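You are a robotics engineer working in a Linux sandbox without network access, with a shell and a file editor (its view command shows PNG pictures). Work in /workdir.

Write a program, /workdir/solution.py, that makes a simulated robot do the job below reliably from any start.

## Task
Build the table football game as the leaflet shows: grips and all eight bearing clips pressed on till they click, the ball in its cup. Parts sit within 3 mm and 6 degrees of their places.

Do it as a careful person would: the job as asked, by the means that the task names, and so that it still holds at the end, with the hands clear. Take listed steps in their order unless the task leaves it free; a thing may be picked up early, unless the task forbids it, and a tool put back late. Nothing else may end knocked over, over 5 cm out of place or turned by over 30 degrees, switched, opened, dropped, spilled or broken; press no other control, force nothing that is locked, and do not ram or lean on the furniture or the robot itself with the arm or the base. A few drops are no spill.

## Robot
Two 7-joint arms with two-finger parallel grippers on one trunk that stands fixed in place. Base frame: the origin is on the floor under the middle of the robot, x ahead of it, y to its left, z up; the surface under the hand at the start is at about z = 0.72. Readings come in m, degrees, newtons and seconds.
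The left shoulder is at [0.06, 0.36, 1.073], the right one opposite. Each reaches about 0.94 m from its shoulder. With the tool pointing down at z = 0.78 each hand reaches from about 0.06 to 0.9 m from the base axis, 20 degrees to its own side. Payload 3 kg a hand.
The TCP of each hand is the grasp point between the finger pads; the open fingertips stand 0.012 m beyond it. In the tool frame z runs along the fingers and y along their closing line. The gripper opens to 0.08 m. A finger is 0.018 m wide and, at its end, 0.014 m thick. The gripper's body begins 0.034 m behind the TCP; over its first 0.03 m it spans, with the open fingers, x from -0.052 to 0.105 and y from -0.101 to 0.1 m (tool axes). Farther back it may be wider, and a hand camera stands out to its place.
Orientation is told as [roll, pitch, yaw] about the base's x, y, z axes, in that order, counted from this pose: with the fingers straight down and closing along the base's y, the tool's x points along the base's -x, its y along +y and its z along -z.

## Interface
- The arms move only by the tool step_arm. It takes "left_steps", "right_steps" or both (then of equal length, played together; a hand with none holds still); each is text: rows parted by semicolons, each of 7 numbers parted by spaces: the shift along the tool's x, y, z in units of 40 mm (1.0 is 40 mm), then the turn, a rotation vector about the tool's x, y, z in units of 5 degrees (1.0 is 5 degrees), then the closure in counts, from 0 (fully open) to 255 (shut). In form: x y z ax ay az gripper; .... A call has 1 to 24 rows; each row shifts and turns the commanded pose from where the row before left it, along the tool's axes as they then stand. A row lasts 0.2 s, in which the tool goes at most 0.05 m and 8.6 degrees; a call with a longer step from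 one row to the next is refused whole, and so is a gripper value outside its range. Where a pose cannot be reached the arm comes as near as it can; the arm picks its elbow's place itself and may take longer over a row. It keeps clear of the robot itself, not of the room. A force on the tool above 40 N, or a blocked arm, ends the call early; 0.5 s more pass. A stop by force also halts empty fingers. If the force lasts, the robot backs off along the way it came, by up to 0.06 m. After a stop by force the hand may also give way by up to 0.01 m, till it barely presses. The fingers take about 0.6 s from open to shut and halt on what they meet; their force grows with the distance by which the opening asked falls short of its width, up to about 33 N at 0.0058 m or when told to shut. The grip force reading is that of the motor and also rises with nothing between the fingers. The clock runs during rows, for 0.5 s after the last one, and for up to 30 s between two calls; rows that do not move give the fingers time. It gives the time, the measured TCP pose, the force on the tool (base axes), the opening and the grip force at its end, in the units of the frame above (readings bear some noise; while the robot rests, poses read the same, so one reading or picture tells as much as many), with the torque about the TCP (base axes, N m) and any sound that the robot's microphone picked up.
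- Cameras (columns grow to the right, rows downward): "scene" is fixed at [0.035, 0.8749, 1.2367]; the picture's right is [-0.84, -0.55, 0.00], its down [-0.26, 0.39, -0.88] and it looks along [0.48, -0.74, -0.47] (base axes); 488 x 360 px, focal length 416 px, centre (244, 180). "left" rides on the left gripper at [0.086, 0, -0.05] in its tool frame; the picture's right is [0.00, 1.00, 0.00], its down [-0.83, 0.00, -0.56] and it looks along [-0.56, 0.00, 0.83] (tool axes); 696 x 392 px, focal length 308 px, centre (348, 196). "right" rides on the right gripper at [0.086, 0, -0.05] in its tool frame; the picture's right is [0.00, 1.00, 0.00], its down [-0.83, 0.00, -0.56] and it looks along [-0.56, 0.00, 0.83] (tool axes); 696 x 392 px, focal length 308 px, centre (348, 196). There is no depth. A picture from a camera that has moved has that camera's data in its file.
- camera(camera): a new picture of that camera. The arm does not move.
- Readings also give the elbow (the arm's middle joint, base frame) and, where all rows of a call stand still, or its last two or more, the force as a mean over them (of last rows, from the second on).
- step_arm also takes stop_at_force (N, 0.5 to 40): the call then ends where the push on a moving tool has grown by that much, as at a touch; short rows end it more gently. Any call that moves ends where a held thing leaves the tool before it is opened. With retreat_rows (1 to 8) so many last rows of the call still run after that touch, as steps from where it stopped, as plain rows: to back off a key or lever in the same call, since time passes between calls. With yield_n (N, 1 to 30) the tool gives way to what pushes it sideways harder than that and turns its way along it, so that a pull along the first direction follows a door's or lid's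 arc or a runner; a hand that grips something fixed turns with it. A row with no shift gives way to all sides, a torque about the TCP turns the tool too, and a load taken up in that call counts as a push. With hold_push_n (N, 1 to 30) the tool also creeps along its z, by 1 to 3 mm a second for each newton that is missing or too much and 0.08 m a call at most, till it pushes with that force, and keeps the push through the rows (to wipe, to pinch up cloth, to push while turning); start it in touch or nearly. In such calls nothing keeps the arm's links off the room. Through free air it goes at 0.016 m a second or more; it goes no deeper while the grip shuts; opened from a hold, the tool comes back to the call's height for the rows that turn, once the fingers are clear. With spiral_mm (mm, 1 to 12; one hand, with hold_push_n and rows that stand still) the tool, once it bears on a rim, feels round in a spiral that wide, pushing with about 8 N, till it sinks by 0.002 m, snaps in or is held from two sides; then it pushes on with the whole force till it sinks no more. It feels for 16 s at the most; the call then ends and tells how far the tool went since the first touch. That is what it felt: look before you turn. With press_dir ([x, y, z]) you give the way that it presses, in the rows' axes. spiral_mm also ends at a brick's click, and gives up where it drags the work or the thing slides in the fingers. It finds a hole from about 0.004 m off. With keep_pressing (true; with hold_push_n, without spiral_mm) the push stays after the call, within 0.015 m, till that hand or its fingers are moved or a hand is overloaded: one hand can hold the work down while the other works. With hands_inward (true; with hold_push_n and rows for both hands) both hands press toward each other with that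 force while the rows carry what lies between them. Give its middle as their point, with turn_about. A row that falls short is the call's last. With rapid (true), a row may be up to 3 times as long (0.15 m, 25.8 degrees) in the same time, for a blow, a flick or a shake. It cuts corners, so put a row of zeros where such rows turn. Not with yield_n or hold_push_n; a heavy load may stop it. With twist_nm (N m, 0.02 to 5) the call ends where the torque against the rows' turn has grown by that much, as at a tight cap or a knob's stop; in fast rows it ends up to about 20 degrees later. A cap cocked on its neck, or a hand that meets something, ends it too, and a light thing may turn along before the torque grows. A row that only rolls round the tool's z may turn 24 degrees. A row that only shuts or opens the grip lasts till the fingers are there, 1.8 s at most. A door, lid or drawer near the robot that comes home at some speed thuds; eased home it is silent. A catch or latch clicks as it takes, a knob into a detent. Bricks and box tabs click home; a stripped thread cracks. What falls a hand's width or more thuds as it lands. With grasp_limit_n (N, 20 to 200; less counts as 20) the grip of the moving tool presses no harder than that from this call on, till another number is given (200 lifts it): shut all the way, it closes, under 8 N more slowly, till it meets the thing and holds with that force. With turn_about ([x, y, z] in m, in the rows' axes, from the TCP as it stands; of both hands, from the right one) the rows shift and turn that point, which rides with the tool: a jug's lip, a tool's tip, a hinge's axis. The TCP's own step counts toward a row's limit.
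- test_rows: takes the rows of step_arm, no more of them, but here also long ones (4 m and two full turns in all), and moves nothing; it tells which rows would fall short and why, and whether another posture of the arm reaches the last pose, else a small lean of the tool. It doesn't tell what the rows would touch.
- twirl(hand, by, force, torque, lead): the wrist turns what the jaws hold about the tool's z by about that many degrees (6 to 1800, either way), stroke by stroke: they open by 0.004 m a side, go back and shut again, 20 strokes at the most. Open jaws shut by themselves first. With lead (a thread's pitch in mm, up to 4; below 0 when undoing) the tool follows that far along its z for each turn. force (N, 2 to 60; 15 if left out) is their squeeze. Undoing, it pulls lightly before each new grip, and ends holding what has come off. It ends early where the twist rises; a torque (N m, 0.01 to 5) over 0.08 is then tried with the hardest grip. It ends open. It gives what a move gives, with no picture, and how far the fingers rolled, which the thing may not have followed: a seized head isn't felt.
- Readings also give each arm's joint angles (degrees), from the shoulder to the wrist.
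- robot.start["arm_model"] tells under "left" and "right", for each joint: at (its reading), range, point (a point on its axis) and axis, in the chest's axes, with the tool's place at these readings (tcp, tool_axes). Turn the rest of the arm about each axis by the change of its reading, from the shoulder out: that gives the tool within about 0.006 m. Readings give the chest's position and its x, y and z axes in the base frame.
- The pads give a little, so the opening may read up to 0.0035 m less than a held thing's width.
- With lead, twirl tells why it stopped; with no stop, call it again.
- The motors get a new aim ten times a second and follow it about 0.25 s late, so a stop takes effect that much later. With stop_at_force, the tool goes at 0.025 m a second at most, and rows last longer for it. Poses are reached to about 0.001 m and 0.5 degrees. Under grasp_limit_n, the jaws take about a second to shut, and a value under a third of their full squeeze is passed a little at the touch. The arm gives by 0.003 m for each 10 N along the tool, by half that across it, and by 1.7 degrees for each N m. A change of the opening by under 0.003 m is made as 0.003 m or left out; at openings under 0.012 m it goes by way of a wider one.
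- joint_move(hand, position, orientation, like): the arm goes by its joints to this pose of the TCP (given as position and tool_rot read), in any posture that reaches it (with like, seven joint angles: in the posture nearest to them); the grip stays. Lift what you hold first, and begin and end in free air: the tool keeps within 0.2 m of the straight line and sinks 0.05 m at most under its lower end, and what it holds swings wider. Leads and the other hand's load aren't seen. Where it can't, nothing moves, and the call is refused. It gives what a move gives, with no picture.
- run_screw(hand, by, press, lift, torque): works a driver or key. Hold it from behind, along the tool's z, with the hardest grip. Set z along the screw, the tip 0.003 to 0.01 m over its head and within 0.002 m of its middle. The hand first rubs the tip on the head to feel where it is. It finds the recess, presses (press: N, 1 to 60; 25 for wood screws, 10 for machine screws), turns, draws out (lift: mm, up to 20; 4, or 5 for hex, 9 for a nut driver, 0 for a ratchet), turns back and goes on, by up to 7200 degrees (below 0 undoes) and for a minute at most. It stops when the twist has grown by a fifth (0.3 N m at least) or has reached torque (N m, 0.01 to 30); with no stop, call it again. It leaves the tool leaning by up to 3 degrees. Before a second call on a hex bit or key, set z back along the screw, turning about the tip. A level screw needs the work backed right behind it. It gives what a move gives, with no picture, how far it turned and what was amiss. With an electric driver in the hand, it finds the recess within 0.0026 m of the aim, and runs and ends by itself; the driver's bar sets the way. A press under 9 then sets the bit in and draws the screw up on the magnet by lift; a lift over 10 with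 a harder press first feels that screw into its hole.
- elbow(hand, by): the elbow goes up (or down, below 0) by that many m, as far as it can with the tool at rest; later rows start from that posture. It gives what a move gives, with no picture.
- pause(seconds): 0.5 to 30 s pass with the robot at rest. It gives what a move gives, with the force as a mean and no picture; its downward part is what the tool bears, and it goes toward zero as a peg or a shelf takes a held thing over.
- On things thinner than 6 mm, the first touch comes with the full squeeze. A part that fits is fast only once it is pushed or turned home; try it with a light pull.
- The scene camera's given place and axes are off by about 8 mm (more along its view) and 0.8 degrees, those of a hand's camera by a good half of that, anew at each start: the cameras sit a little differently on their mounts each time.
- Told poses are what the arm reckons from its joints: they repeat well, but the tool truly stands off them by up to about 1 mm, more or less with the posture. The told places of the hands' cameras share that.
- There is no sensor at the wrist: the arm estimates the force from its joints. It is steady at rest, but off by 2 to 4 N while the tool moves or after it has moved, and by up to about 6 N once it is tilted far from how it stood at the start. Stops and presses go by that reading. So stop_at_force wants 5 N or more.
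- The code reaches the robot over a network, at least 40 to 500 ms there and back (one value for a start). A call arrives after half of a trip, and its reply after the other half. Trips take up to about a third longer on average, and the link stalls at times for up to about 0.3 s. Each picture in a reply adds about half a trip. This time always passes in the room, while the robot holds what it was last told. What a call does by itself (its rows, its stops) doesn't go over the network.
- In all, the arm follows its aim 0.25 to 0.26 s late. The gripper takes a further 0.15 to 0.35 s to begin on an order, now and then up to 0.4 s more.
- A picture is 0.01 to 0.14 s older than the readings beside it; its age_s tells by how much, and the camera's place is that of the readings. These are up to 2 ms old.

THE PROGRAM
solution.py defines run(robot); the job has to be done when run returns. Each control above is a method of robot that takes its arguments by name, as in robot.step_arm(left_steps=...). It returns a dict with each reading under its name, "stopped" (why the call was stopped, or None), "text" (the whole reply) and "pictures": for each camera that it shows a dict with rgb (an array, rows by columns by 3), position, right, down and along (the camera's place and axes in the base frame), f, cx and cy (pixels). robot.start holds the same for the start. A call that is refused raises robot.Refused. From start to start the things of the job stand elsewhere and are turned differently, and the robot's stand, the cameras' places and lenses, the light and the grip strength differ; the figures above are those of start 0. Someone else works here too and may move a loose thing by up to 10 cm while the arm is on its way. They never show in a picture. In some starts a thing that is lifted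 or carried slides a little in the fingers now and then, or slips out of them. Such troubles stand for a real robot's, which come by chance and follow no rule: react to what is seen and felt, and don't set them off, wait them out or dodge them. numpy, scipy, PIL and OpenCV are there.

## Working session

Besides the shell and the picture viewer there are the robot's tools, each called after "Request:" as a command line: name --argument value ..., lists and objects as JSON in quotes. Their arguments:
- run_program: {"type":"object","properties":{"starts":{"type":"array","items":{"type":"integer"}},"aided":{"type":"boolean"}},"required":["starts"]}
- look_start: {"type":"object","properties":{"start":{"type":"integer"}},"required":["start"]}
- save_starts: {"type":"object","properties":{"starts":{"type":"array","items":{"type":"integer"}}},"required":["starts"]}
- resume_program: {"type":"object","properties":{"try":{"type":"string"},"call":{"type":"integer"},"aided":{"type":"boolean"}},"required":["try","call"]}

Start 0 reads:
t: 0.0
left_position: [0.5083, 0.2839, 1.0057]
left_tool_rot: [0.0, 0.0, 0.0]
left_contact_force: [0.0, 0.0, 0.0]
left_torque: [0.0, 0.0, 0.0]
left_grip_width: 0.0799
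left_finger_force: 0.1
left_joint angles: [5.5, -11.0, 4.1, 141.4, 1.0, 49.6, 8.9]
left_elbow: [0.08, 0.3523, 1.3987]
right_position: [0.4845, -0.1817, 0.9985]
right_tool_rot: [0.0, 0.0, 0.0]
right_contact_force: [0.0, 0.0, 0.0]
right_torque: [0.0, 0.0, 0.0]
right_grip_width: 0.0799
right_finger_force: 0.1
right_joint angles: [16.9, -9.4, 5.8, 140.8, 1.3, 48.6, 21.8]
right_elbow: [0.0859, -0.3429, 1.3982]
chest position: [0.0, -0.0002, 1.0731]
chest axes: [[1.0, 0.0, 0.0], [0.0, 1.0, 0.0], [0.0, 0.0, 1.0]]
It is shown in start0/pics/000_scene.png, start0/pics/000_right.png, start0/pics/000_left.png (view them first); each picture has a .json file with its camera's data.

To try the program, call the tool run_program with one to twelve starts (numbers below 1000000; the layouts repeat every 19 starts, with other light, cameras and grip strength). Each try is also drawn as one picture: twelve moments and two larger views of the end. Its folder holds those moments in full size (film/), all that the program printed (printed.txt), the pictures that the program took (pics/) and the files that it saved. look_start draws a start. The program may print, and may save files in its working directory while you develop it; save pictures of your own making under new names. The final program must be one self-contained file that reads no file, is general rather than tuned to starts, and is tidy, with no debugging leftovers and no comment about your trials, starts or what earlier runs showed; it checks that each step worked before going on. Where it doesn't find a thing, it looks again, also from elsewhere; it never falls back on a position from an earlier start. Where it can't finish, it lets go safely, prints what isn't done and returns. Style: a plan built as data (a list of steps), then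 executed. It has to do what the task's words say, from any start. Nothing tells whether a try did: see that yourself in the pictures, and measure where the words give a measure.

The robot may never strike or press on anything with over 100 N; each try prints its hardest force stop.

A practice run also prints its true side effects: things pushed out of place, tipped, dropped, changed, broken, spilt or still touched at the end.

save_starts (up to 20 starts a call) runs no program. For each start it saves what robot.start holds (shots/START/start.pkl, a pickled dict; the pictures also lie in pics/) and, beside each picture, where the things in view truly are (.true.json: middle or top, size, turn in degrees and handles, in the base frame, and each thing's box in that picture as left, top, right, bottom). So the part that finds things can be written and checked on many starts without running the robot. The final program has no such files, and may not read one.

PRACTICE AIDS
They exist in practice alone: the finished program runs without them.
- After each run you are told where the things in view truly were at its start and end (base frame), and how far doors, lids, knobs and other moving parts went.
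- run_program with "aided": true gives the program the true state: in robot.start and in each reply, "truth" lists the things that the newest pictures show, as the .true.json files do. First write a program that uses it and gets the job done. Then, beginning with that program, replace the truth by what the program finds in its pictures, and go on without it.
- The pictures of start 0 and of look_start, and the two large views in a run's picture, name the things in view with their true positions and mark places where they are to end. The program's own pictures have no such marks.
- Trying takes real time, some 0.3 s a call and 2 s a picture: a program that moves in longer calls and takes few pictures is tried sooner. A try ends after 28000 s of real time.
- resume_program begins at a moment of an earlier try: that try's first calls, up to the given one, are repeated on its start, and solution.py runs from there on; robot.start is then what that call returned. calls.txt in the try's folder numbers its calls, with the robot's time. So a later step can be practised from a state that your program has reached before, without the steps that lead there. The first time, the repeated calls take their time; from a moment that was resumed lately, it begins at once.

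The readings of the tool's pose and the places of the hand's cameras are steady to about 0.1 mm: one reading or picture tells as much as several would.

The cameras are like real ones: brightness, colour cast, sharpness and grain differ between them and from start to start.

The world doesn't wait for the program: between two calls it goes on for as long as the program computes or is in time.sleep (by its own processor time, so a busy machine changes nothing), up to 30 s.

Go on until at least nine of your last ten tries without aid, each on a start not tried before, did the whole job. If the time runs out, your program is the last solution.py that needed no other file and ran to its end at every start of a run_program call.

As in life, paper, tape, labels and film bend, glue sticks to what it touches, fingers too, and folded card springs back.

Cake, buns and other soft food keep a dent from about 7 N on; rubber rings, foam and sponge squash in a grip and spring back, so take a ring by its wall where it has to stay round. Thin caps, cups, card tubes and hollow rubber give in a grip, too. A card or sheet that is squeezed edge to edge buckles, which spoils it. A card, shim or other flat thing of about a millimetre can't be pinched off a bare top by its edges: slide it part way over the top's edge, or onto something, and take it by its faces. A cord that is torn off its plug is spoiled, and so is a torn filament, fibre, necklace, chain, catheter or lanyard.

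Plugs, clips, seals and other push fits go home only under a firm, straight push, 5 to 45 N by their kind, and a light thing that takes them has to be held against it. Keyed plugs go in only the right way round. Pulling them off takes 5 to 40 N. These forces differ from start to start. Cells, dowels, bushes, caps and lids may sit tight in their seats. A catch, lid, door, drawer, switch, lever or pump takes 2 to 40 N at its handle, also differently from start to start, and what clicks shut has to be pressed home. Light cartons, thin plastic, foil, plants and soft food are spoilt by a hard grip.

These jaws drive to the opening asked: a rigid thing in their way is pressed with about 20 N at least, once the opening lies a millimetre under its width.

```bash
cd /workdir; ls -laR . | head -50; cat start0/pics/*.json; nproc; free -g
```

```text
.:
total 16
drwxr-xr-x  4 agent agent 4096 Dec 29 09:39 .
drwxr-xr-x 22 root  root  4096 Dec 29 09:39 ..
drwxr-xr-x  2 agent agent 4096 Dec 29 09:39 pics
drwxr-xr-x  3 agent agent 4096 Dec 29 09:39 start0

./pics:
total 8
drwxr-xr-x 2 agent agent 4096 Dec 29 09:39 .
drwxr-xr-x 4 agent agent 4096 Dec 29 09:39 ..

./start0:
total 12
drwxr-xr-x 3 agent agent 4096 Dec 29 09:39 .
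drwxr-xr-x 4 agent agent 4096 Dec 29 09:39 ..
drwxr-xr-x 2 agent agent 4096 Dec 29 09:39 pics

./start0/pics:
total 976
drwxr-xr-x 2 agent agent   4096 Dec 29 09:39 .
drwxr-xr-x 3 agent agent   4096 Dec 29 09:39 ..
-rw-r--r-- 1 agent agent    192 Jan  1  1970 000_left.json
-rw-r--r-- 1 agent agent 358576 Jan  1  1970 000_left.png
-rw-r--r-- 1 agent agent    192 Jan  1  1970 000_right.json
-rw-r--r-- 1 agent agent 318100 Jan  1  1970 000_right.png
-rw-r--r-- 1 agent agent    198 Jan  1  1970 000_scene.json
-rw-r--r-- 1 agent agent 298394 Jan  1  1970 000_scene.png
{"position": [0.423, 0.2839, 1.0559], "right": [0.0002, 1.0, 0.0008], "down": [0.828, -0.0006, 0.5606], "along": [0.5606, 0.0005, -0.828], "f": 308.4, "cx": 348.0, "cy": 196.0, "age_s": 0.037}{"position": [0.3988, -0.182, 1.0492], "right": [-0.0006, 1.0, 0.0007], "down": [0.8283, 0.0, 0.5602], "along": [0.5602, 0.0009, -0.8283], "f": 308.4, "cx": 348.0, "cy": 196.0, "age_s": 0.025}{"position": [0.035, 0.8749, 1.2367], "right": [-0.8369, -0.5474, 0.0], "down": [-0.2558, 0.3911, -0.8841], "along": [0.4839, -0.7398, -0.4674], "f": 416.2, "cx": 244.0, "cy": 180.0, "age_s": 0.095}2
               total        used        free      shared  buff/cache   available
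Mem:               3           0           3           0           0           3
Swap:              0           0           0
```

View /workdir/start0/pics/000_scene.png

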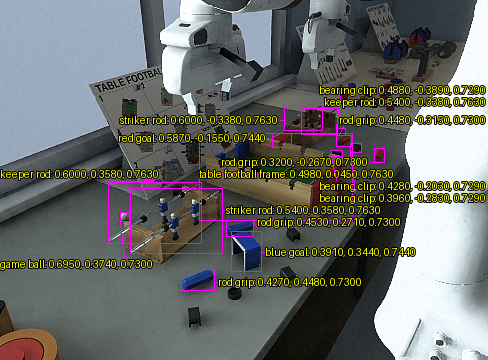

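View /workdir/start0/pics/000_right.png

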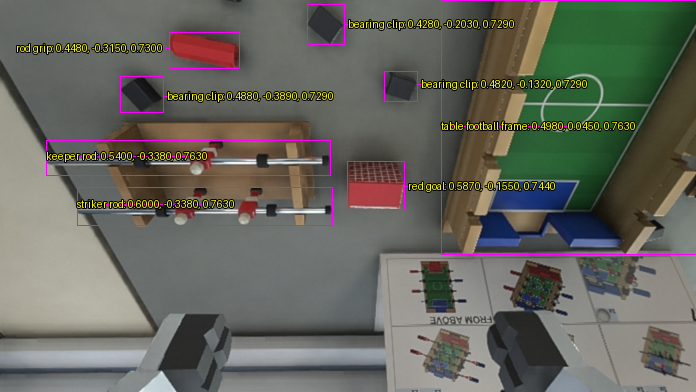

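View /workdir/start0/pics/000_left.png

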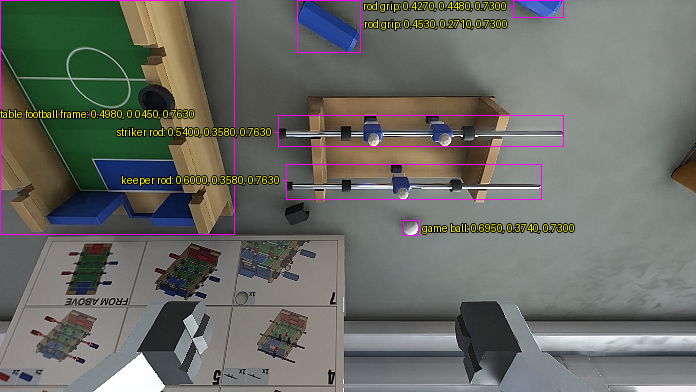

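Request:
save_starts --starts '[0,1,2,3,4,5,6,7,8,9,10,11,12,13,14,15,16,17,18]'

```text
shots/0: start.pkl, pics/000_scene.true.json, pics/000_right.true.json, pics/000_left.true.json
shots/1: start.pkl, pics/000_scene.true.json, pics/000_right.true.json, pics/000_left.true.json
shots/2: start.pkl, pics/000_scene.true.json, pics/000_right.true.json, pics/000_left.true.json
shots/3: start.pkl, pics/000_scene.true.json, pics/000_right.true.json, pics/000_left.true.json
shots/4: start.pkl, pics/000_scene.true.json, pics/000_right.true.json, pics/000_left.true.json
shots/5: start.pkl, pics/000_scene.true.json, pics/000_right.true.json, pics/000_left.true.json
shots/6: start.pkl, pics/000_scene.true.json, pics/000_right.true.json, pics/000_left.true.json
shots/7: start.pkl, pics/000_scene.true.json, pics/000_right.true.json, pics/000_left.true.json
shots/8: start.pkl, pics/000_scene.true.json, pics/000_right.true.json, pics/000_left.true.json
shots/9: start.pkl, pics/000_scene.true.json, pics/000_right.true.json, pics/000_left.true.json
shots/10: start.pkl, pics/000_scene.true.json, pics/000_right.true.json, pics/000_left.true.json
shots/11: start.pkl, pics/000_scene.true.json, pics/000_right.true.json, pics/000_left.true.json
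shots/12: start.pkl, pics/000_scene.true.json, pics/000_right.true.json, pics/000_left.true.json
shots/13: start.pkl, pics/000_scene.true.json, pics/000_right.true.json, pics/000_left.true.json
shots/14: start.pkl, pics/000_scene.true.json, pics/000_right.true.json, pics/000_left.true.json
shots/15: start.pkl, pics/000_scene.true.json, pics/000_right.true.json, pics/000_left.true.json
shots/16: start.pkl, pics/000_scene.true.json, pics/000_right.true.json, pics/000_left.true.json
shots/17: start.pkl, pics/000_scene.true.json, pics/000_right.true.json, pics/000_left.true.json
shots/18: start.pkl, pics/000_scene.true.json, pics/000_right.true.json, pics/000_left.true.json
```

Request:
look_start --start 1

```text
t: 0.0
left_position: [0.6577, 0.1892, 1.0078]
left_tool_rot: [0.0, 0.0, 0.1]
left_contact_force: [0.0, 0.0, 0.0]
left_torque: [0.0, 0.0, 0.0]
left_grip_width: 0.08
left_finger_force: 0.0
left_joint angles: [11.5, 16.1, 4.8, 106.8, -1.6, 57.2, 17.0]
left_elbow: [0.222, 0.3199, 1.3541]
right_position: [0.4527, -0.2805, 1.0575]
right_tool_rot: [0.0, 0.0, 0.0]
right_contact_force: [0.0, 0.0, 0.0]
right_torque: [0.0, 0.0, 0.0]
right_grip_width: 0.08
right_finger_force: 0.0
right_joint angles: [5.6, -24.9, 5.6, 146.3, 2.7, 58.6, 9.2]
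right_elbow: [0.001, -0.358, 1.394]
chest position: [0.0001, 0.0001, 1.0731]
chest axes: [[1.0, 0.0004, 0.0], [-0.0004, 1.0, 0.0], [0.0, 0.0, 1.0]]
pictures: runs/002_start1/pics/000_scene.png, runs/002_start1/pics/000_right.png, runs/002_start1/pics/000_left.png
```

```bash
cd /workdir; ls -R shots/0 runs; for c in scene right left; do cat shots/0/pics/000_$c.true.json; echo; echo; done; python3 -c "
import pickle
d=pickle.load(open('shots/0/start.pkl','rb'))
for k,v in d.items():
    if k!='pictures': print(k,':',v)
print({k:{kk:(vv if kk!='rgb' else vv.shape) for kk,vv in v.items()} for k,v in d['pictures'].items()})
"; python3 --version; pip list 2>/dev/null; which gcc g++ cc
```

```text
runs:
002_start1

runs/002_start1:
pics

runs/002_start1/pics:
000_left.json
000_left.png
000_right.json
000_right.png
000_scene.json
000_scene.png

shots/0:
pics
start.pkl

shots/0/pics:
000_left.json
000_left.png
000_left.true.json
000_right.json
000_right.png
000_right.true.json
000_scene.json
000_scene.png
000_scene.true.json
{"time_s": 0.0, "things": [{"name": "table football frame", "centre": [0.498, 0.045, 0.763], "size": [0.201, 0.346, 0.086], "yaw": -91.0, "tilt": 0, "foot_top_z": [0.72, 0.806], "box": [199, 133, 352, 220]}, {"name": "keeper rod", "centre": [0.54, -0.338, 0.763], "size": [0.063, 0.013, 0.272], "yaw": 90.0, "tilt": 90, "foot_top_z": [0.732, 0.795], "box": [301, 108, 337, 134]}, {"name": "striker rod", "centre": [0.6, -0.338, 0.763], "size": [0.063, 0.013, 0.272], "yaw": -90.0, "tilt": 90, "foot_top_z": [0.732, 0.795], "box": [284, 105, 322, 130]}, {"name": "red goal", "centre": [0.587, -0.155, 0.744], "size": [0.058, 0.033, 0.048], "yaw": 88.0, "tilt": 0, "foot_top_z": [0.72, 0.768], "box": [272, 133, 291, 147]}, {"name": "striker rod", "centre": [0.54, 0.358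, 0.763], "size": [0.063, 0.013, 0.272], "yaw": 90.0, "tilt": 90, "foot_top_z": [0.732, 0.795], "box": [130, 188, 222, 253]}, {"name": "keeper rod", "centre": [0.6, 0.358, 0.763], "size": [0.063, 0.013, 0.272], "yaw": -90.0, "tilt": 90, "foot_top_z": [0.732, 0.795], "box": [108, 182, 201, 243]}, {"name": "blue goal", "centre": [0.391, 0.344, 0.744], "size": [0.058, 0.033, 0.048], "yaw": 151.0, "tilt": 0, "foot_top_z": [0.72, 0.768], "box": [231, 231, 261, 271]}, {"name": "game ball", "centre": [0.695, 0.374, 0.73], "size": [0.02, 0.02, 0.02], "yaw": 124.0, "tilt": 0, "foot_top_z": [0.72, 0.74], "box": [120, 212, 129, 221]}, {"name": "rod grip", "centre": [0.448, -0.315, 0.73], "size": [0.02, 0.02, 0.056], "yaw": 137.0, "tilt": 90, "foot_top_z": [0.72, 0.74], "box": [336, 135, 351, 146]}, {"name": "rod grip", "centre": [0.32, -0.267, 0.73], "size": [0.02, 0.02, 0.056], "yaw": 157.0, "tilt": 90, "foot_top_z": [0.72, 0.74], "box": [374, 148, 384, 162]}, {"name": "bearing clip", "centre": [0.428, -0.203, 0.729], "size": [0.019, 0.026, 0.018], "yaw": -38.0, "tilt": 0, "foot_top_z": [0.72, 0.738], "box": [331, 150, 342, 156]}, {"name": "bearing clip", "centre": [0.482, -0.132, 0.729], "size": [0.019, 0.026, 0.018], "yaw": 164.0, "tilt": 0, "foot_top_z": [0.72, 0.738]}, {"name": "bearing clip", "centre": [0.396, -0.283, 0.729], "size": [0.019, 0.026, 0.018], "yaw": -104.0, "tilt": 0, "foot_top_z": [0.72, 0.738], "box": [350, 143, 361, 152]}, {"name": "bearing clip", "centre": [0.488, -0.389, 0.729], "size": [0.019, 0.026, 0.018], "yaw": -61.0, "tilt": 0, "foot_top_z": [0.72, 0.738], "box": [336, 128, 345, 135]}, {"name": "rod grip", "centre": [0.453, 0.271, 0.73], "size": [0.02, 0.02, 0.056], "yaw": -61.0, "tilt": 90, "foot_top_z": [0.72, 0.74], "box": [226, 220, 253, 236]}, {"name":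 "rod grip", "centre": [0.427, 0.448, 0.73], "size": [0.02, 0.02, 0.056], "yaw": -55.0, "tilt": 90, "foot_top_z": [0.72, 0.74], "box": [181, 269, 214, 290]}]}

{"time_s": 0.0, "things": [{"name": "table football frame", "centre": [0.498, 0.045, 0.763], "size": [0.201, 0.346, 0.086], "yaw": -91.0, "tilt": 0, "foot_top_z": [0.72, 0.806], "box": [441, 0, 696, 254]}, {"name": "keeper rod", "centre": [0.54, -0.338, 0.763], "size": [0.063, 0.013, 0.272], "yaw": 90.0, "tilt": 90, "foot_top_z": [0.732, 0.795], "box": [46, 140, 330, 175]}, {"name": "striker rod", "centre": [0.6, -0.338, 0.763], "size": [0.063, 0.013, 0.272], "yaw": -90.0, "tilt": 90, "foot_top_z": [0.732, 0.795], "box": [77, 187, 332, 225]}, {"name": "red goal", "centre": [0.587, -0.155, 0.744], "size": [0.058, 0.033, 0.048], "yaw": 88.0, "tilt": 0, "foot_top_z": [0.72, 0.768], "box": [347, 161, 404, 209]}, {"name": "striker rod", "centre": [0.54, 0.358, 0.763], "size": [0.063, 0.013, 0.272], "yaw": 90.0, "tilt": 90, "foot_top_z": [0.732, 0.795]}, {"name": "keeper rod", "centre": [0.6, 0.358, 0.763], "size": [0.063, 0.013, 0.272], "yaw": -90.0, "tilt": 90, "foot_top_z": [0.732, 0.795]}, {"name": "blue goal", "centre": [0.391, 0.344, 0.744], "size": [0.058, 0.033, 0.048], "yaw": 151.0, "tilt": 0, "foot_top_z": [0.72, 0.768]}, {"name": "game ball", "centre": [0.695, 0.374, 0.73], "size": [0.02, 0.02, 0.02], "yaw": 124.0, "tilt": 0, "foot_top_z": [0.72, 0.74]}, {"name": "rod grip", "centre": [0.448, -0.315, 0.73], "size": [0.02, 0.02, 0.056], "yaw": 137.0, "tilt": 90, "foot_top_z": [0.72, 0.74], "box": [169, 32, 239, 68]}, {"name": "rod grip", "centre": [0.32, -0.267, 0.73], "size": [0.02, 0.02, 0.056], "yaw": 157.0, "tilt": 90, "foot_top_z": [0.72, 0.74]}, {"name": "bearing clip", "centre": [0.428, -0.203, 0.729],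 "size": [0.019, 0.026, 0.018], "yaw": -38.0, "tilt": 0, "foot_top_z": [0.72, 0.738], "box": [307, 4, 344, 44]}, {"name": "bearing clip", "centre": [0.482, -0.132, 0.729], "size": [0.019, 0.026, 0.018], "yaw": 164.0, "tilt": 0, "foot_top_z": [0.72, 0.738], "box": [384, 71, 417, 101]}, {"name": "bearing clip", "centre": [0.396, -0.283, 0.729], "size": [0.019, 0.026, 0.018], "yaw": -104.0, "tilt": 0, "foot_top_z": [0.72, 0.738]}, {"name": "bearing clip", "centre": [0.488, -0.389, 0.729], "size": [0.019, 0.026, 0.018], "yaw": -61.0, "tilt": 0, "foot_top_z": [0.72, 0.738], "box": [120, 76, 163, 112]}, {"name": "rod grip", "centre": [0.453, 0.271, 0.73], "size": [0.02, 0.02, 0.056], "yaw": -61.0, "tilt": 90, "foot_top_z": [0.72, 0.74]}, {"name": "rod grip", "centre": [0.427, 0.448, 0.73], "size": [0.02, 0.02, 0.056], "yaw": -55.0, "tilt": 90, "foot_top_z": [0.72, 0.74]}]}

{"time_s": 0.0, "things": [{"name": "table football frame", "centre": [0.498, 0.045, 0.763], "size": [0.201, 0.346, 0.086], "yaw": -91.0, "tilt": 0, "foot_top_z": [0.72, 0.806], "box": [0, 0, 234, 234]}, {"name": "keeper rod", "centre": [0.54, -0.338, 0.763], "size": [0.063, 0.013, 0.272], "yaw": 90.0, "tilt": 90, "foot_top_z": [0.732, 0.795]}, {"name": "striker rod", "centre": [0.6, -0.338, 0.763], "size": [0.063, 0.013, 0.272], "yaw": -90.0, "tilt": 90, "foot_top_z": [0.732, 0.795]}, {"name": "red goal", "centre": [0.587, -0.155, 0.744], "size": [0.058, 0.033, 0.048], "yaw": 88.0, "tilt": 0, "foot_top_z": [0.72, 0.768]}, {"name": "striker rod", "centre": [0.54, 0.358, 0.763], "size": [0.063, 0.013, 0.272], "yaw": 90.0, "tilt": 90, "foot_top_z": [0.732, 0.795], "box": [278, 115, 563, 146]}, {"name": "keeper rod", "centre": [0.6, 0.358, 0.763], "size": [0.063, 0.013, 0.272], "yaw": -90.0, "tilt": 90, "foot_top_z":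 [0.732, 0.795], "box": [286, 164, 541, 199]}, {"name": "blue goal", "centre": [0.391, 0.344, 0.744], "size": [0.058, 0.033, 0.048], "yaw": 151.0, "tilt": 0, "foot_top_z": [0.72, 0.768]}, {"name": "game ball", "centre": [0.695, 0.374, 0.73], "size": [0.02, 0.02, 0.02], "yaw": 124.0, "tilt": 0, "foot_top_z": [0.72, 0.74], "box": [403, 220, 418, 235]}, {"name": "rod grip", "centre": [0.448, -0.315, 0.73], "size": [0.02, 0.02, 0.056], "yaw": 137.0, "tilt": 90, "foot_top_z": [0.72, 0.74]}, {"name": "rod grip", "centre": [0.32, -0.267, 0.73], "size": [0.02, 0.02, 0.056], "yaw": 157.0, "tilt": 90, "foot_top_z": [0.72, 0.74]}, {"name": "bearing clip", "centre": [0.428, -0.203, 0.729], "size": [0.019, 0.026, 0.018], "yaw": -38.0, "tilt": 0, "foot_top_z": [0.72, 0.738]}, {"name": "bearing clip", "centre": [0.482, -0.132, 0.729], "size": [0.019, 0.026, 0.018], "yaw": 164.0, "tilt": 0, "foot_top_z": [0.72, 0.738]}, {"name": "bearing clip", "centre": [0.396, -0.283, 0.729], "size": [0.019, 0.026, 0.018], "yaw": -104.0, "tilt": 0, "foot_top_z": [0.72, 0.738]}, {"name": "bearing clip", "centre": [0.488, -0.389, 0.729], "size": [0.019, 0.026, 0.018], "yaw": -61.0, "tilt": 0, "foot_top_z": [0.72, 0.738]}, {"name": "rod grip", "centre": [0.453, 0.271, 0.73], "size": [0.02, 0.02, 0.056], "yaw": -61.0, "tilt": 90, "foot_top_z": [0.72, 0.74], "box": [297, 0, 360, 52]}, {"name": "rod grip", "centre": [0.427, 0.448, 0.73], "size": [0.02, 0.02, 0.056], "yaw": -55.0, "tilt": 90, "foot_top_z": [0.72, 0.74], "box": [513, 0, 563, 17]}]}

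stopped : None
text : t: 0.0
left_position: [0.5083, 0.2839, 1.0057]
left_tool_rot: [0.0, 0.0, 0.0]
left_contact_force: [0.0, 0.0, 0.0]
left_torque: [0.0, 0.0, 0.0]
left_grip_width: 0.0799
left_finger_force: 0.1
left_joint angles: [5.5, -11.0, 4.1, 141.4, 1.0, 49.6, 8.9]
left_elbow: [0.08, 0.3523, 1.3987]
right_position: [0.4845, -0.1817, 0.9985]
right_tool_rot: [0.0, 0.0, 0.0]
right_contact_force: [0.0, 0.0, 0.0]
right_torque: [0.0, 0.0, 0.0]
right_grip_width: 0.0799
right_finger_force: 0.1
right_joint angles: [16.9, -9.4, 5.8, 140.8, 1.3, 48.6, 21.8]
right_elbow: [0.0859, -0.3429, 1.3982]
chest position: [0.0, -0.0002, 1.0731]
chest axes: [[1.0, 0.0, 0.0], [0.0, 1.0, 0.0], [0.0, 0.0, 1.0]]
t : 0.0
left_position : [0.5083, 0.2839, 1.0057]
left_tool_rot : [0.0, 0.0, 0.0]
left_contact_force : [0.0, 0.0, 0.0]
left_torque : [0.0, 0.0, 0.0]
left_grip_width : 0.0799
left_finger_force : 0.1
left_joint angles : [5.5, -11.0, 4.1, 141.4, 1.0, 49.6, 8.9]
left_elbow : [0.08, 0.3523, 1.3987]
right_position : [0.4845, -0.1817, 0.9985]
right_tool_rot : [0.0, 0.0, 0.0]
right_contact_force : [0.0, 0.0, 0.0]
right_torque : [0.0, 0.0, 0.0]
right_grip_width : 0.0799
right_finger_force : 0.1
right_joint angles : [16.9, -9.4, 5.8, 140.8, 1.3, 48.6, 21.8]
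right_elbow : [0.0859, -0.3429, 1.3982]
chest position : [0.0, -0.0002, 1.0731]
chest axes : [[1.0, 0.0, 0.0], [0.0, 1.0, 0.0], [0.0, 0.0, 1.0]]
arm_model : {'left': {'at': [5.49, -10.98, 4.12, 141.38, 1.02, 49.6, 8.86], 'range': [[-164.0, 164.0], [-99.0, 99.0], [-164.0, 164.0], [6.0, 174.0], [-164.0, 164.0], [-33.0, 179.0], [-209.0, 119.0]], 'point': [[0.06, 0.36, 0.0], [0.06, 0.36, 0.0], [0.0001, 0.3658, 0.3102], [0.0799, 0.3521, 0.3259], [0.4214, 0.2974, 0.1397], [0.4214, 0.2974, 0.1397], [0.5083, 0.2838, 0.0327]], 'axis': [[0.0, 0.0, -1.0], [0.0956, 0.9954, 0.0], [0.1896, -0.0182, -0.9817], [0.1655, 0.9861, 0.0137], [-0.7523, 0.1173, 0.6483], [0.1542, 0.988, 0.0001], [0.0003, -0.0002, 1.0]], 'slides': [False, False, False, False, False, False, False], 'tcp': [0.5083, 0.2839, -0.0673], 'tool_axes': [[-1.0, 0.0002, 0.0003], [0.0002, 1.0, 0.0002], [-0.0003, 0.0002, -1.0]]}, 'right': {'at': [16.91, -9.35, 5.83, 140.78, 1.27, 48.57, 21.78], 'range': [[-164.0, 164.0], [-99.0, 99.0], [-164.0, 164.0], [6.0, 174.0], [-164.0, 164.0], [-33.0, 179.0], [-209.0, 119.0]], 'point': [[0.06, -0.36, 0.0], [0.06, -0.36, 0.0], [0.0109, -0.3749, 0.3118], [0.0859, -0.3434, 0.3251], [0.403, -0.2144, 0.1326], [0.403, -0.2144, 0.1326], [0.4847, -0.1817, 0.0256]], 'axis': [[0.0, 0.0, 1.0], [-0.2909, 0.9567, 0.0], [-0.1555, -0.0473, 0.9867], [-0.3853, 0.9226, -0.0165], [0.6956, 0.2786, -0.6622], [-0.3717, 0.9284, 0.0002], [-0.0007, -0.0001, -1.0]], 'slides': [False, False, False, False, False, False, False], 'tcp': [0.4846, -0.1817, -0.0744], 'tool_axes': [[-1.0, -0.0007, 0.0007], [-0.0007, 1.0, -0.0001], [-0.0007, -0.0001, -1.0]]}}
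{'scene': {'position': array([0.035 , 0.8749, 1.2367]), 'right': array([-0.8369, -0.5474,  0.    ]), 'down': array([-0.2558,  0.3911, -0.8841]), 'along': array([ 0.4839, -0.7398, -0.4674]), 'f': 416.2, 'cx': 244.0, 'cy': 180.0, 'age_s': 0.095, 'rgb': (360, 488, 3)}, 'right': {'position': array([ 0.3988, -0.182 ,  1.0492]), 'right': array([-6.e-04,  1.e+00,  7.e-04]), 'down': array([0.8283, 0.    , 0.5602]), 'along': array([ 0.5602,  0.0009, -0.8283]), 'f': 308.4, 'cx': 348.0, 'cy': 196.0, 'age_s': 0.025, 'rgb': (392, 696, 3)}, 'left': {'position': array([0.423 , 0.2839, 1.0559]), 'right': array([2.e-04, 1.e+00, 8.e-04]), 'down': array([ 8.280e-01, -6.000e-04,  5.606e-01]), 'along': array([ 5.606e-01,  5.000e-04, -8.280e-01]), 'f': 308.4, 'cx': 348.0, 'cy': 196.0, 'age_s': 0.037, 'rgb': (392, 696, 3)}}
Python 3.13.15which: no gcc in (/usr/local/sbin:/usr/local/bin:/usr/sbin:/usr/bin:/sbin:/bin)
which: no g++ in (/usr/local/sbin:/usr/local/bin:/usr/sbin:/usr/bin:/sbin:/bin)
which: no cc in (/usr/local/sbin:/usr/local/bin:/usr/sbin:/usr/bin:/sbin:/bin)
```

View /workdir/runs/002_start1/pics/000_scene.png

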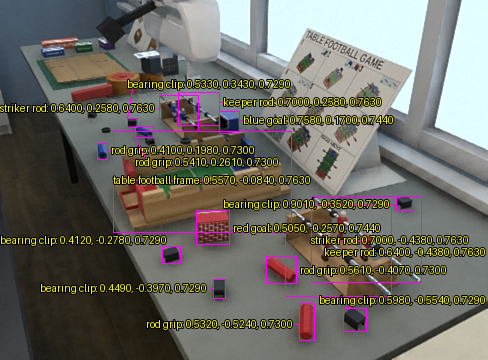

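View /workdir/runs/002_start1/pics/000_left.png

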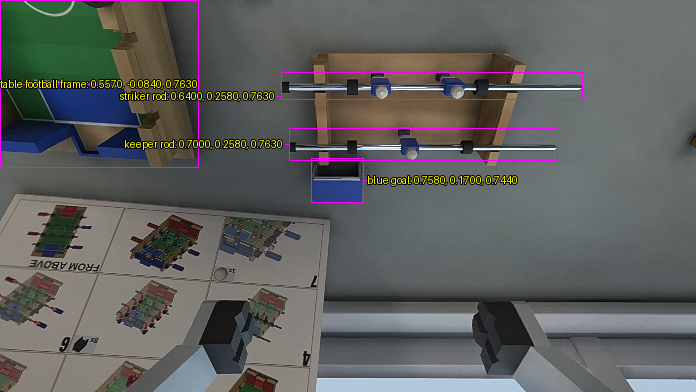

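View /workdir/runs/002_start1/pics/000_right.png

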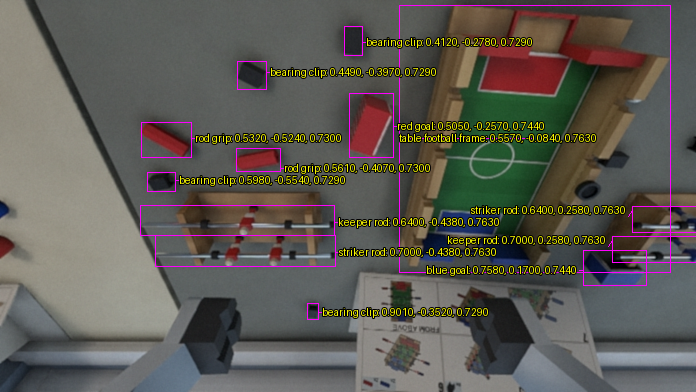

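```bash
cd /workdir; python3 -c "
import json,glob,pickle
for s in range(19):
    d=pickle.load(open(f'shots/{s}/start.pkl','rb'))
    print('== start',s,d['left_position'],d['right_position'],d['chest position'],d['pictures']['scene']['position'], d['pictures']['left']['f'], d['pictures']['right']['f'])
    seen=set()
    for c in ['scene','left','right']:
        for t in json.load(open(f'shots/{s}/pics/000_{c}.true.json'))['things']:
            k=(t['name'],tuple(t['centre']))
            if k in seen: continue
            seen.add(k)
            print('  ',t['name'],t['centre'],t['yaw'],t['tilt'], t['size'] if s==0 or 'frame' in t['name'] else '')
" > /tmp/summary.txt; head -90 /tmp/summary.txt; grep -E "==|frame" /tmp/summary.txt; python3 -c "import numpy,scipy,cv2,PIL;print(numpy.__version__,scipy.__version__,cv2.__version__,PIL.__version__)"; python3 -c "import matplotlib"
```

```text
== start 0 [0.5083, 0.2839, 1.0057] [0.4845, -0.1817, 0.9985] [0.0, -0.0002, 1.0731] [0.035  0.8749 1.2367] 308.4 308.4
   table football frame [0.498, 0.045, 0.763] -91.0 0 [0.201, 0.346, 0.086]
   keeper rod [0.54, -0.338, 0.763] 90.0 90 [0.063, 0.013, 0.272]
   striker rod [0.6, -0.338, 0.763] -90.0 90 [0.063, 0.013, 0.272]
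   red goal [0.587, -0.155, 0.744] 88.0 0 [0.058, 0.033, 0.048]
   striker rod [0.54, 0.358, 0.763] 90.0 90 [0.063, 0.013, 0.272]
   keeper rod [0.6, 0.358, 0.763] -90.0 90 [0.063, 0.013, 0.272]
   blue goal [0.391, 0.344, 0.744] 151.0 0 [0.058, 0.033, 0.048]
   game ball [0.695, 0.374, 0.73] 124.0 0 [0.02, 0.02, 0.02]
   rod grip [0.448, -0.315, 0.73] 137.0 90 [0.02, 0.02, 0.056]
   rod grip [0.32, -0.267, 0.73] 157.0 90 [0.02, 0.02, 0.056]
   bearing clip [0.428, -0.203, 0.729] -38.0 0 [0.019, 0.026, 0.018]
   bearing clip [0.482, -0.132, 0.729] 164.0 0 [0.019, 0.026, 0.018]
   bearing clip [0.396, -0.283, 0.729] -104.0 0 [0.019, 0.026, 0.018]
   bearing clip [0.488, -0.389, 0.729] -61.0 0 [0.019, 0.026, 0.018]
   rod grip [0.453, 0.271, 0.73] -61.0 90 [0.02, 0.02, 0.056]
   rod grip [0.427, 0.448, 0.73] -55.0 90 [0.02, 0.02, 0.056]
== start 1 [0.6577, 0.1892, 1.0078] [0.4527, -0.2805, 1.0575] [0.0001, 0.0001, 1.0731] [ 0.2117 -0.9234  1.2542] 308.4 308.4
   table football frame [0.557, -0.084, 0.763] -94.0 0 [0.201, 0.346, 0.086]
   keeper rod [0.64, -0.438, 0.763] 90.0 90 
   striker rod [0.7, -0.438, 0.763] -90.0 90 
   red goal [0.505, -0.257, 0.744] 161.0 0 
   striker rod [0.64, 0.258, 0.763] 90.0 90 
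   keeper rod [0.7, 0.258, 0.763] -90.0 90 
   blue goal [0.758, 0.17, 0.744] -90.0 0 
   rod grip [0.561, -0.407, 0.73] 160.0 90 
   rod grip [0.532, -0.524, 0.73] 111.0 90 
   bearing clip [0.449, -0.397, 0.729] -27.0 0 
   bearing clip [0.412, -0.278, 0.729] -92.0 0 
   bearing clip [0.901, -0.352, 0.729] 82.0 0 
   bearing clip [0.598, -0.554, 0.729] -170.0 0 
   rod grip [0.41, 0.198, 0.73] -41.0 90 
   rod grip [0.541, 0.261, 0.73] -15.0 90 
   bearing clip [0.533, 0.343, 0.729] -113.0 0 
== start 2 [0.5189, 0.1503, 1.0019] [0.5074, -0.2945, 1.0462] [-0.0001, 0.0, 1.073] [-0.0293 -0.8421  1.1726] 308.4 308.4
   table football frame [0.565, -0.026, 0.763] -93.0 0 [0.201, 0.346, 0.086]
   keeper rod [0.64, -0.388, 0.763] 90.0 90 
   striker rod [0.7, -0.388, 0.763] -90.0 90 
   red goal [0.756, -0.321, 0.744] -44.0 0 
   striker rod [0.64, 0.308, 0.763] 90.0 90 
   keeper rod [0.7, 0.308, 0.763] -90.0 90 
   blue goal [0.565, 0.136, 0.744] 26.0 0 
   game ball [0.581, 0.328, 0.73] -62.0 0 
   rod grip [0.411, -0.298, 0.73] 170.0 90 
   rod grip [0.517, -0.374, 0.73] -175.0 90 
   bearing clip [0.548, -0.183, 0.729] 38.0 0 
   bearing clip [0.485, -0.441, 0.729] 73.0 0 
   bearing clip [0.62, -0.204, 0.729] 124.0 0 
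   bearing clip [0.473, -0.503, 0.729] -123.0 0 
   rod grip [0.52, 0.285, 0.73] -51.0 90 
   rod grip [0.446, 0.226, 0.73] -37.0 90 
== start 3 [0.5621, 0.1902, 1.0644] [0.5572, -0.2924, 0.9788] [-0.0, -0.0001, 1.073] [ 0.0962 -0.9756  1.1411] 308.4 308.4
   table football frame [0.583, -0.048, 0.763] -96.0 0 [0.201, 0.346, 0.086]
   keeper rod [0.64, -0.438, 0.763] 90.0 90 
   striker rod [0.7, -0.438, 0.763] -90.0 90 
   red goal [0.477, -0.498, 0.744] 109.0 0 
   striker rod [0.64, 0.258, 0.763] 90.0 90 
   keeper rod [0.7, 0.258, 0.763] -90.0 90 
   blue goal [0.568, 0.13, 0.744] -12.0 0 
   game ball [0.424, 0.195, 0.73] -159.0 0 
   rod grip [0.461, -0.276, 0.73] 140.0 90 
   rod grip [0.524, -0.406, 0.73] 132.0 90 
   bearing clip [0.546, -0.26, 0.729] 42.0 0 
   bearing clip [0.506, -0.308, 0.729] -12.0 0 
   bearing clip [0.386, -0.351, 0.729] -89.0 0 
   bearing clip [0.542, -0.204, 0.729] -84.0 0 
   rod grip [0.492, 0.191, 0.73] -37.0 90 
   rod grip [0.6, 0.263, 0.73] -46.0 90 
== start 4 [0.5455, 0.2633, 0.9908] [0.4678, -0.2322, 1.0722] [-0.0001, -0.0002, 1.073] [0.1634 0.9368 1.171 ] 308.4 308.4
   table football frame [0.562, -0.001, 0.763] -93.0 0 [0.201, 0.346, 0.086]
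   keeper rod [0.59, -0.338, 0.763] 90.0 90 
   striker rod [0.65, -0.338, 0.763] -90.0 90 
   red goal [0.516, -0.179, 0.744] 121.0 0 
   striker rod [0.59, 0.358, 0.763] 90.0 90 
   keeper rod [0.65, 0.358, 0.763] -90.0 90 
   blue goal [0.339, 0.157, 0.744] 24.0 0 
   game ball [0.796, 0.304, 0.73] 152.0 0 
   rod grip [0.445, -0.253, 0.73] 114.0 90 
   rod grip [0.54, -0.309, 0.73] 167.0 90 
   bearing clip [0.399, -0.467, 0.729] -18.0 0 
   bearing clip [0.373, -0.192, 0.729] 159.0 0 
   bearing clip [0.358, -0.303, 0.729] 77.0 0 
   bearing clip [0.395, -0.345, 0.729] -116.0 0 
   rod grip [0.485, 0.298, 0.73] -50.0 90 
   rod grip [0.401, 0.313, 0.73] -3.0 90 
== start 5 [0.608, 0.1883, 1.0603] [0.5283, -0.3123, 1.0725] [-0.0, -0.0001, 1.0731] [ 0.2944 -0.9101  1.2819] 308.4 308.4
   table football frame [0.552, -0.037, 0.763] -88.0 0 [0.201, 0.346, 0.086]
   keeper rod [0.59, -0.388, 0.763] 90.0 90 
   striker rod [0.65, -0.388, 0.763] -90.0 90 
   red goal [0.467, -0.23, 0.744] 116.0 0 
== start 0 [0.5083, 0.2839, 1.0057] [0.4845, -0.1817, 0.9985] [0.0, -0.0002, 1.0731] [0.035  0.8749 1.2367] 308.4 308.4
   table football frame [0.498, 0.045, 0.763] -91.0 0 [0.201, 0.346, 0.086]
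== start 1 [0.6577, 0.1892, 1.0078] [0.4527, -0.2805, 1.0575] [0.0001, 0.0001, 1.0731] [ 0.2117 -0.9234  1.2542] 308.4 308.4
   table football frame [0.557, -0.084, 0.763] -94.0 0 [0.201, 0.346, 0.086]
== start 2 [0.5189, 0.1503, 1.0019] [0.5074, -0.2945, 1.0462] [-0.0001, 0.0, 1.073] [-0.0293 -0.8421  1.1726] 308.4 308.4
   table football frame [0.565, -0.026, 0.763] -93.0 0 [0.201, 0.346, 0.086]
== start 3 [0.5621, 0.1902, 1.0644] [0.5572, -0.2924, 0.9788] [-0.0, -0.0001, 1.073] [ 0.0962 -0.9756  1.1411] 308.4 308.4
   table football frame [0.583, -0.048, 0.763] -96.0 0 [0.201, 0.346, 0.086]
== start 4 [0.5455, 0.2633, 0.9908] [0.4678, -0.2322, 1.0722] [-0.0001, -0.0002, 1.073] [0.1634 0.9368 1.171 ] 308.4 308.4
   table football frame [0.562, -0.001, 0.763] -93.0 0 [0.201, 0.346, 0.086]
== start 5 [0.608, 0.1883, 1.0603] [0.5283, -0.3123, 1.0725] [-0.0, -0.0001, 1.0731] [ 0.2944 -0.9101  1.2819] 308.4 308.4
   table football frame [0.552, -0.037, 0.763] -88.0 0 [0.201, 0.346, 0.086]
== start 6 [0.567, 0.283, 1.0132] [0.4962, -0.1824, 1.0743] [-0.0001, 0.0, 1.0729] [ 0.1877 -0.7748  1.2142] 308.4 308.4
   table football frame [0.596, 0.072, 0.763] -90.0 0 [0.201, 0.346, 0.086]
== start 7 [0.4967, 0.2509, 1.0268] [0.6504, -0.206, 1.0203] [-0.0002, 0.0, 1.0729] [0.0814 0.923  1.211 ] 308.4 308.4
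   table football frame [0.62, 0.064, 0.763] -90.0 0 [0.201, 0.346, 0.086]
== start 8 [0.4946, 0.2098, 1.0572] [0.6165, -0.1776, 1.0483] [0.0001, 0.0, 1.0731] [ 0.3814 -0.8677  1.2543] 308.4 308.4
   table football frame [0.667, 0.011, 0.763] -90.0 0 [0.201, 0.346, 0.086]
== start 9 [0.5353, 0.3018, 0.992] [0.631, -0.253, 1.0087] [-0.0001, 0.0001, 1.073] [ 0.2425 -0.7869  1.0787] 308.4 308.4
   table football frame [0.673, 0.038, 0.763] -96.0 0 [0.201, 0.346, 0.086]
== start 10 [0.6454, 0.2484, 1.0687] [0.4811, -0.2156, 1.0265] [0.0001, 0.0001, 1.073] [0.1449 1.1938 1.4082] 308.4 308.4
   table football frame [0.548, -0.055, 0.763] -86.0 0 [0.201, 0.346, 0.086]
== start 11 [0.5636, 0.1942, 1.0189] [0.5454, -0.2291, 1.0147] [0.0, 0.0, 1.073] [0.3543 0.8932 1.2053] 308.4 308.4
   table football frame [0.598, -0.045, 0.763] 88.0 0 [0.201, 0.346, 0.086]
== start 12 [0.5858, 0.2925, 0.9997] [0.4988, -0.1514, 1.0686] [0.0001, 0.0, 1.073] [0.014  0.8808 1.1567] 308.4 308.4
   table football frame [0.447, 0.027, 0.763] 89.0 0 [0.201, 0.346, 0.086]
== start 13 [0.5761, 0.3081, 1.0008] [0.5316, -0.2197, 1.0411] [-0.0001, -0.0001, 1.0729] [ 0.2336 -0.8632  1.2771] 308.4 308.4
   table football frame [0.639, 0.001, 0.763] -87.0 0 [0.201, 0.346, 0.086]
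== start 14 [0.5505, 0.1981, 1.047] [0.4668, -0.2804, 1.0601] [0.0, -0.0001, 1.073] [ 0.1117 -0.9013  1.1628] 308.4 308.4
   table football frame [0.606, -0.079, 0.763] -91.0 0 [0.201, 0.346, 0.086]
== start 15 [0.4082, 0.0483, 1.0801] [0.4733, -0.291, 1.0018] [-0.0002, -0.0001, 1.0729] [ 0.0964 -0.949   1.2726] 308.4 308.4
   table football frame [0.478, -0.113, 0.763] -91.0 0 [0.201, 0.346, 0.086]
== start 16 [0.5433, 0.1844, 1.0677] [0.5875, -0.2541, 1.0722] [0.0, -0.0002, 1.0729] [ 0.1146 -0.8827  1.2138] 308.4 308.4
   table football frame [0.545, -0.003, 0.763] -102.0 0 [0.201, 0.346, 0.086]
== start 17 [0.5862, 0.3417, 1.0647] [0.4857, -0.1821, 0.9884] [-0.0001, 0.0, 1.073] [ 0.1427 -0.8236  1.2345] 308.4 308.4
   table football frame [0.57, 0.01, 0.763] -78.0 0 [0.201, 0.346, 0.086]
== start 18 [0.4562, 0.2584, 1.0284] [0.5643, -0.1429, 1.0037] [0.0, -0.0, 1.0729] [ 0.0292 -0.6786  1.2877] 308.4 308.4
   table football frame [0.619, 0.03, 0.763] -87.0 0 [0.201, 0.346, 0.086]
2.3.5 1.16.1 4.12.0 12.3.0Traceback (most recent call last):
  File "<string>", line 1, in <module>
    import matplotlib
ModuleNotFoundError: No module named 'matplotlib'
```

```bash
cd /workdir; mkdir -p tmp; python3 -c "
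import cv2,numpy as np
ims=[cv2.imread(f'shots/{s}/pics/000_scene.png') for s in range(19)]
ims.append(ims[0]*0)
for k,(a,b) in enumerate([(0,9),(9,18)]):
  rows=[np.hstack(ims[i:i+3]) for i in range(a,b,3)]
  cv2.imwrite(f'tmp/scenes{k}.png',np.vstack(rows))
"
```

```text
(no output)
```

View /workdir/tmp/scenes0.png

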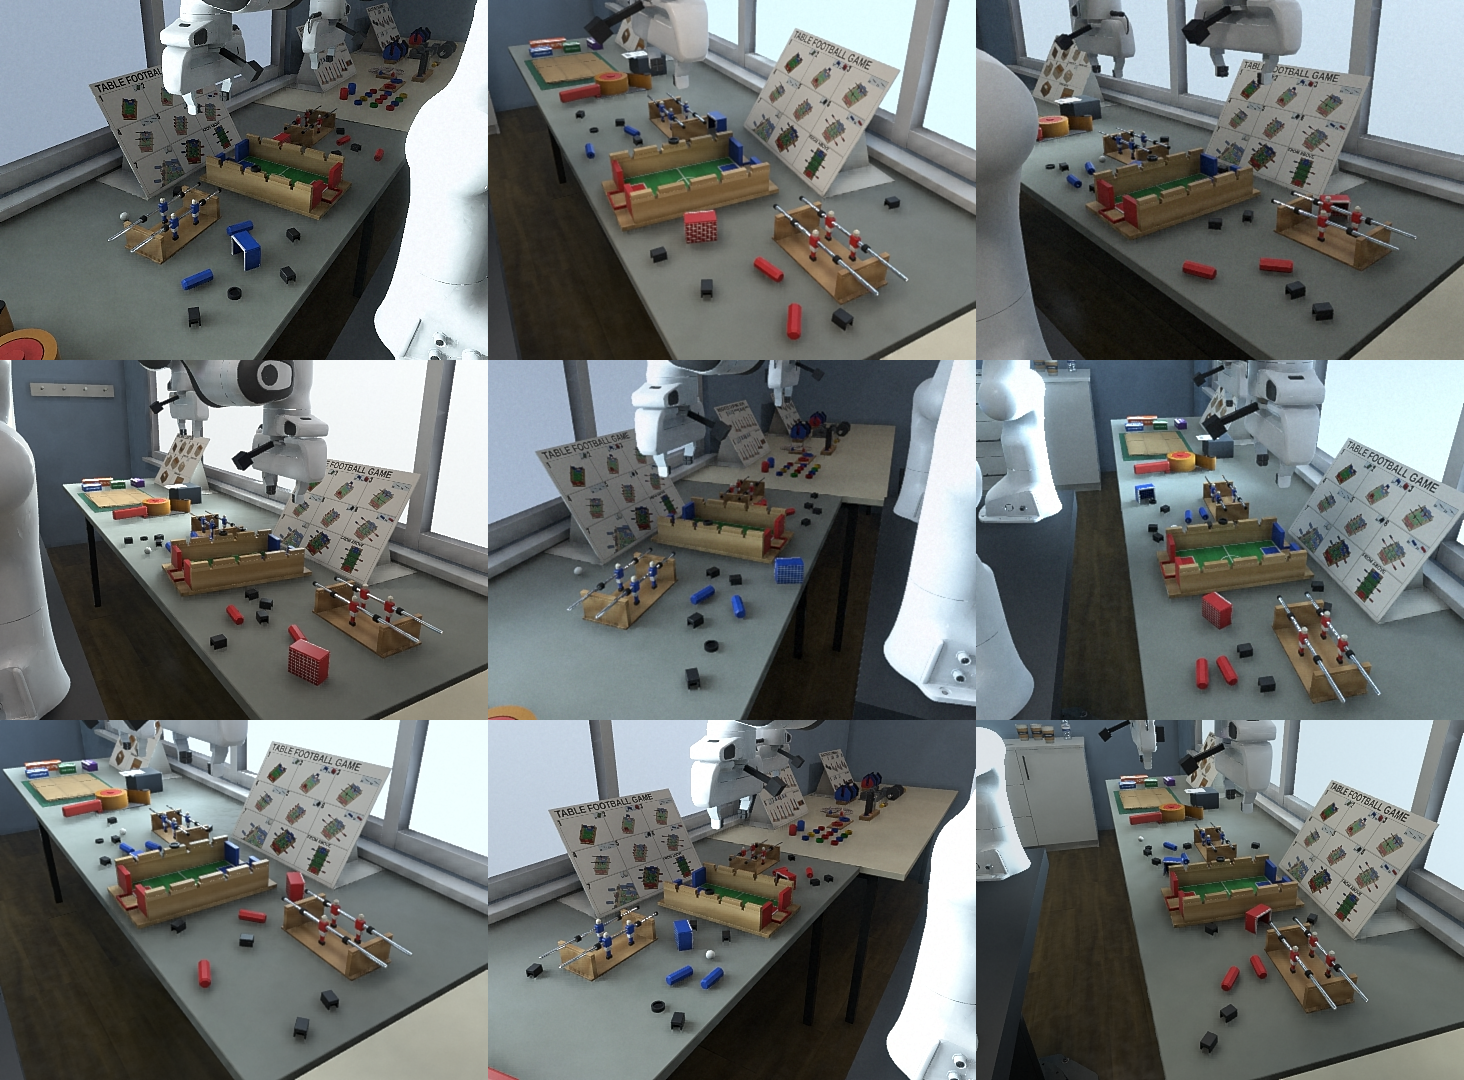

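```bash
cd /workdir; mkdir -p dev; cat > dev/base.py <<'EOF'
import numpy as np, cv2, os, pickle, time
from scipy.spatial.transform import Rotation as Rot
R0 = np.diag([-1.0, 1.0, -1.0])
def rpy(r, p, y):
    return Rot.from_euler('xyz', [r, p, y], degrees=True).as_matrix() @ R0
class Arm:
    def __init__(s, robot, side):
        s.r = robot; s.side = side; s.grip = 0
        s.last = robot.start
        s.p = np.array(robot.start[side+'_position'], float); s.R = rpy(*robot.start[side+'_tool_rot'])
    def rows(s, p, R, grip=None, lin=0.04, ang=7.5):
        if grip is not None: s.grip = grip
        p = np.array(p, float)
        rv = Rot.from_matrix(s.R.T @ R).as_rotvec()
        n = max(1, int(np.ceil(max(np.linalg.norm(p-s.p)/lin, np.degrees(np.linalg.norm(rv))/ang))))
        out = []; Rc = s.R
        for i in range(n):
            d = Rc.T @ (p-s.p)/n/0.04
            out.append(' '.join('%.5f' % v for v in [*d, *(np.degrees(rv)/n/5)]) + ' %d' % s.grip)
            Rc = Rc @ Rot.from_rotvec(rv/n).as_matrix()
        s.p = p; s.R = R
        return out
    def go(s, p, R=None, grip=None, lin=0.04, ang=7.5, **kw):
        rows = s.rows(p, s.R if R is None else R, grip, lin, ang)
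        for i in range(0, len(rows), 24):
            res = s.r.step_arm(**{s.side+'_steps': ';'.join(rows[i:i+24])}, **kw)
        s.last = res
        print(s.side, 't', res['t'], 'cmd', np.round(s.p,4), 'got', res[s.side+'_position'], res[s.side+'_tool_rot'], 'F', res[s.side+'_contact_force'], 'w', res[s.side+'_grip_width'], res['stopped'], list(res['pictures']))
        return res
    def cam_to(s, cam, R):
        return s.go(np.array(cam) - R @ np.array([0.086, 0, -0.05]), R)
    def snap(s):
        return s.r.camera(camera=s.side)
EOF
cat dev/base.py > solution.py; cat >> solution.py <<'EOF'
def run(robot):
    print(os.getcwd(), os.listdir('.'), os.path.exists('/workdir/dev/base.py'))
    print([a for a in dir(robot) if not a.startswith('__')])
    print(robot.start.get('truth'))
    L = Arm(robot, 'left'); Rr = Arm(robot, 'right')
    Rr.go([0.45, -0.35, 1.05])
    R = rpy(0, -26, 0)
    n = np.array([-0.87, 0, 0.5]); up = np.array([0.5, 0, 0.87])
    r = L.cam_to(np.array([0.727, 0.075, 0.72]) + 0.15*up + 0.33*n, R)
    print(r['text'])
    r = L.snap(); print(r['text']); print(r.keys())
    for h in (0.24, 0.16, 0.085):
        for y in (0.2, 0.075, -0.05):
            L.cam_to(np.array([0.727, y, 0.72]) + h*up + 0.19*n, R); L.snap()
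EOF
```

```text
(no output)
```

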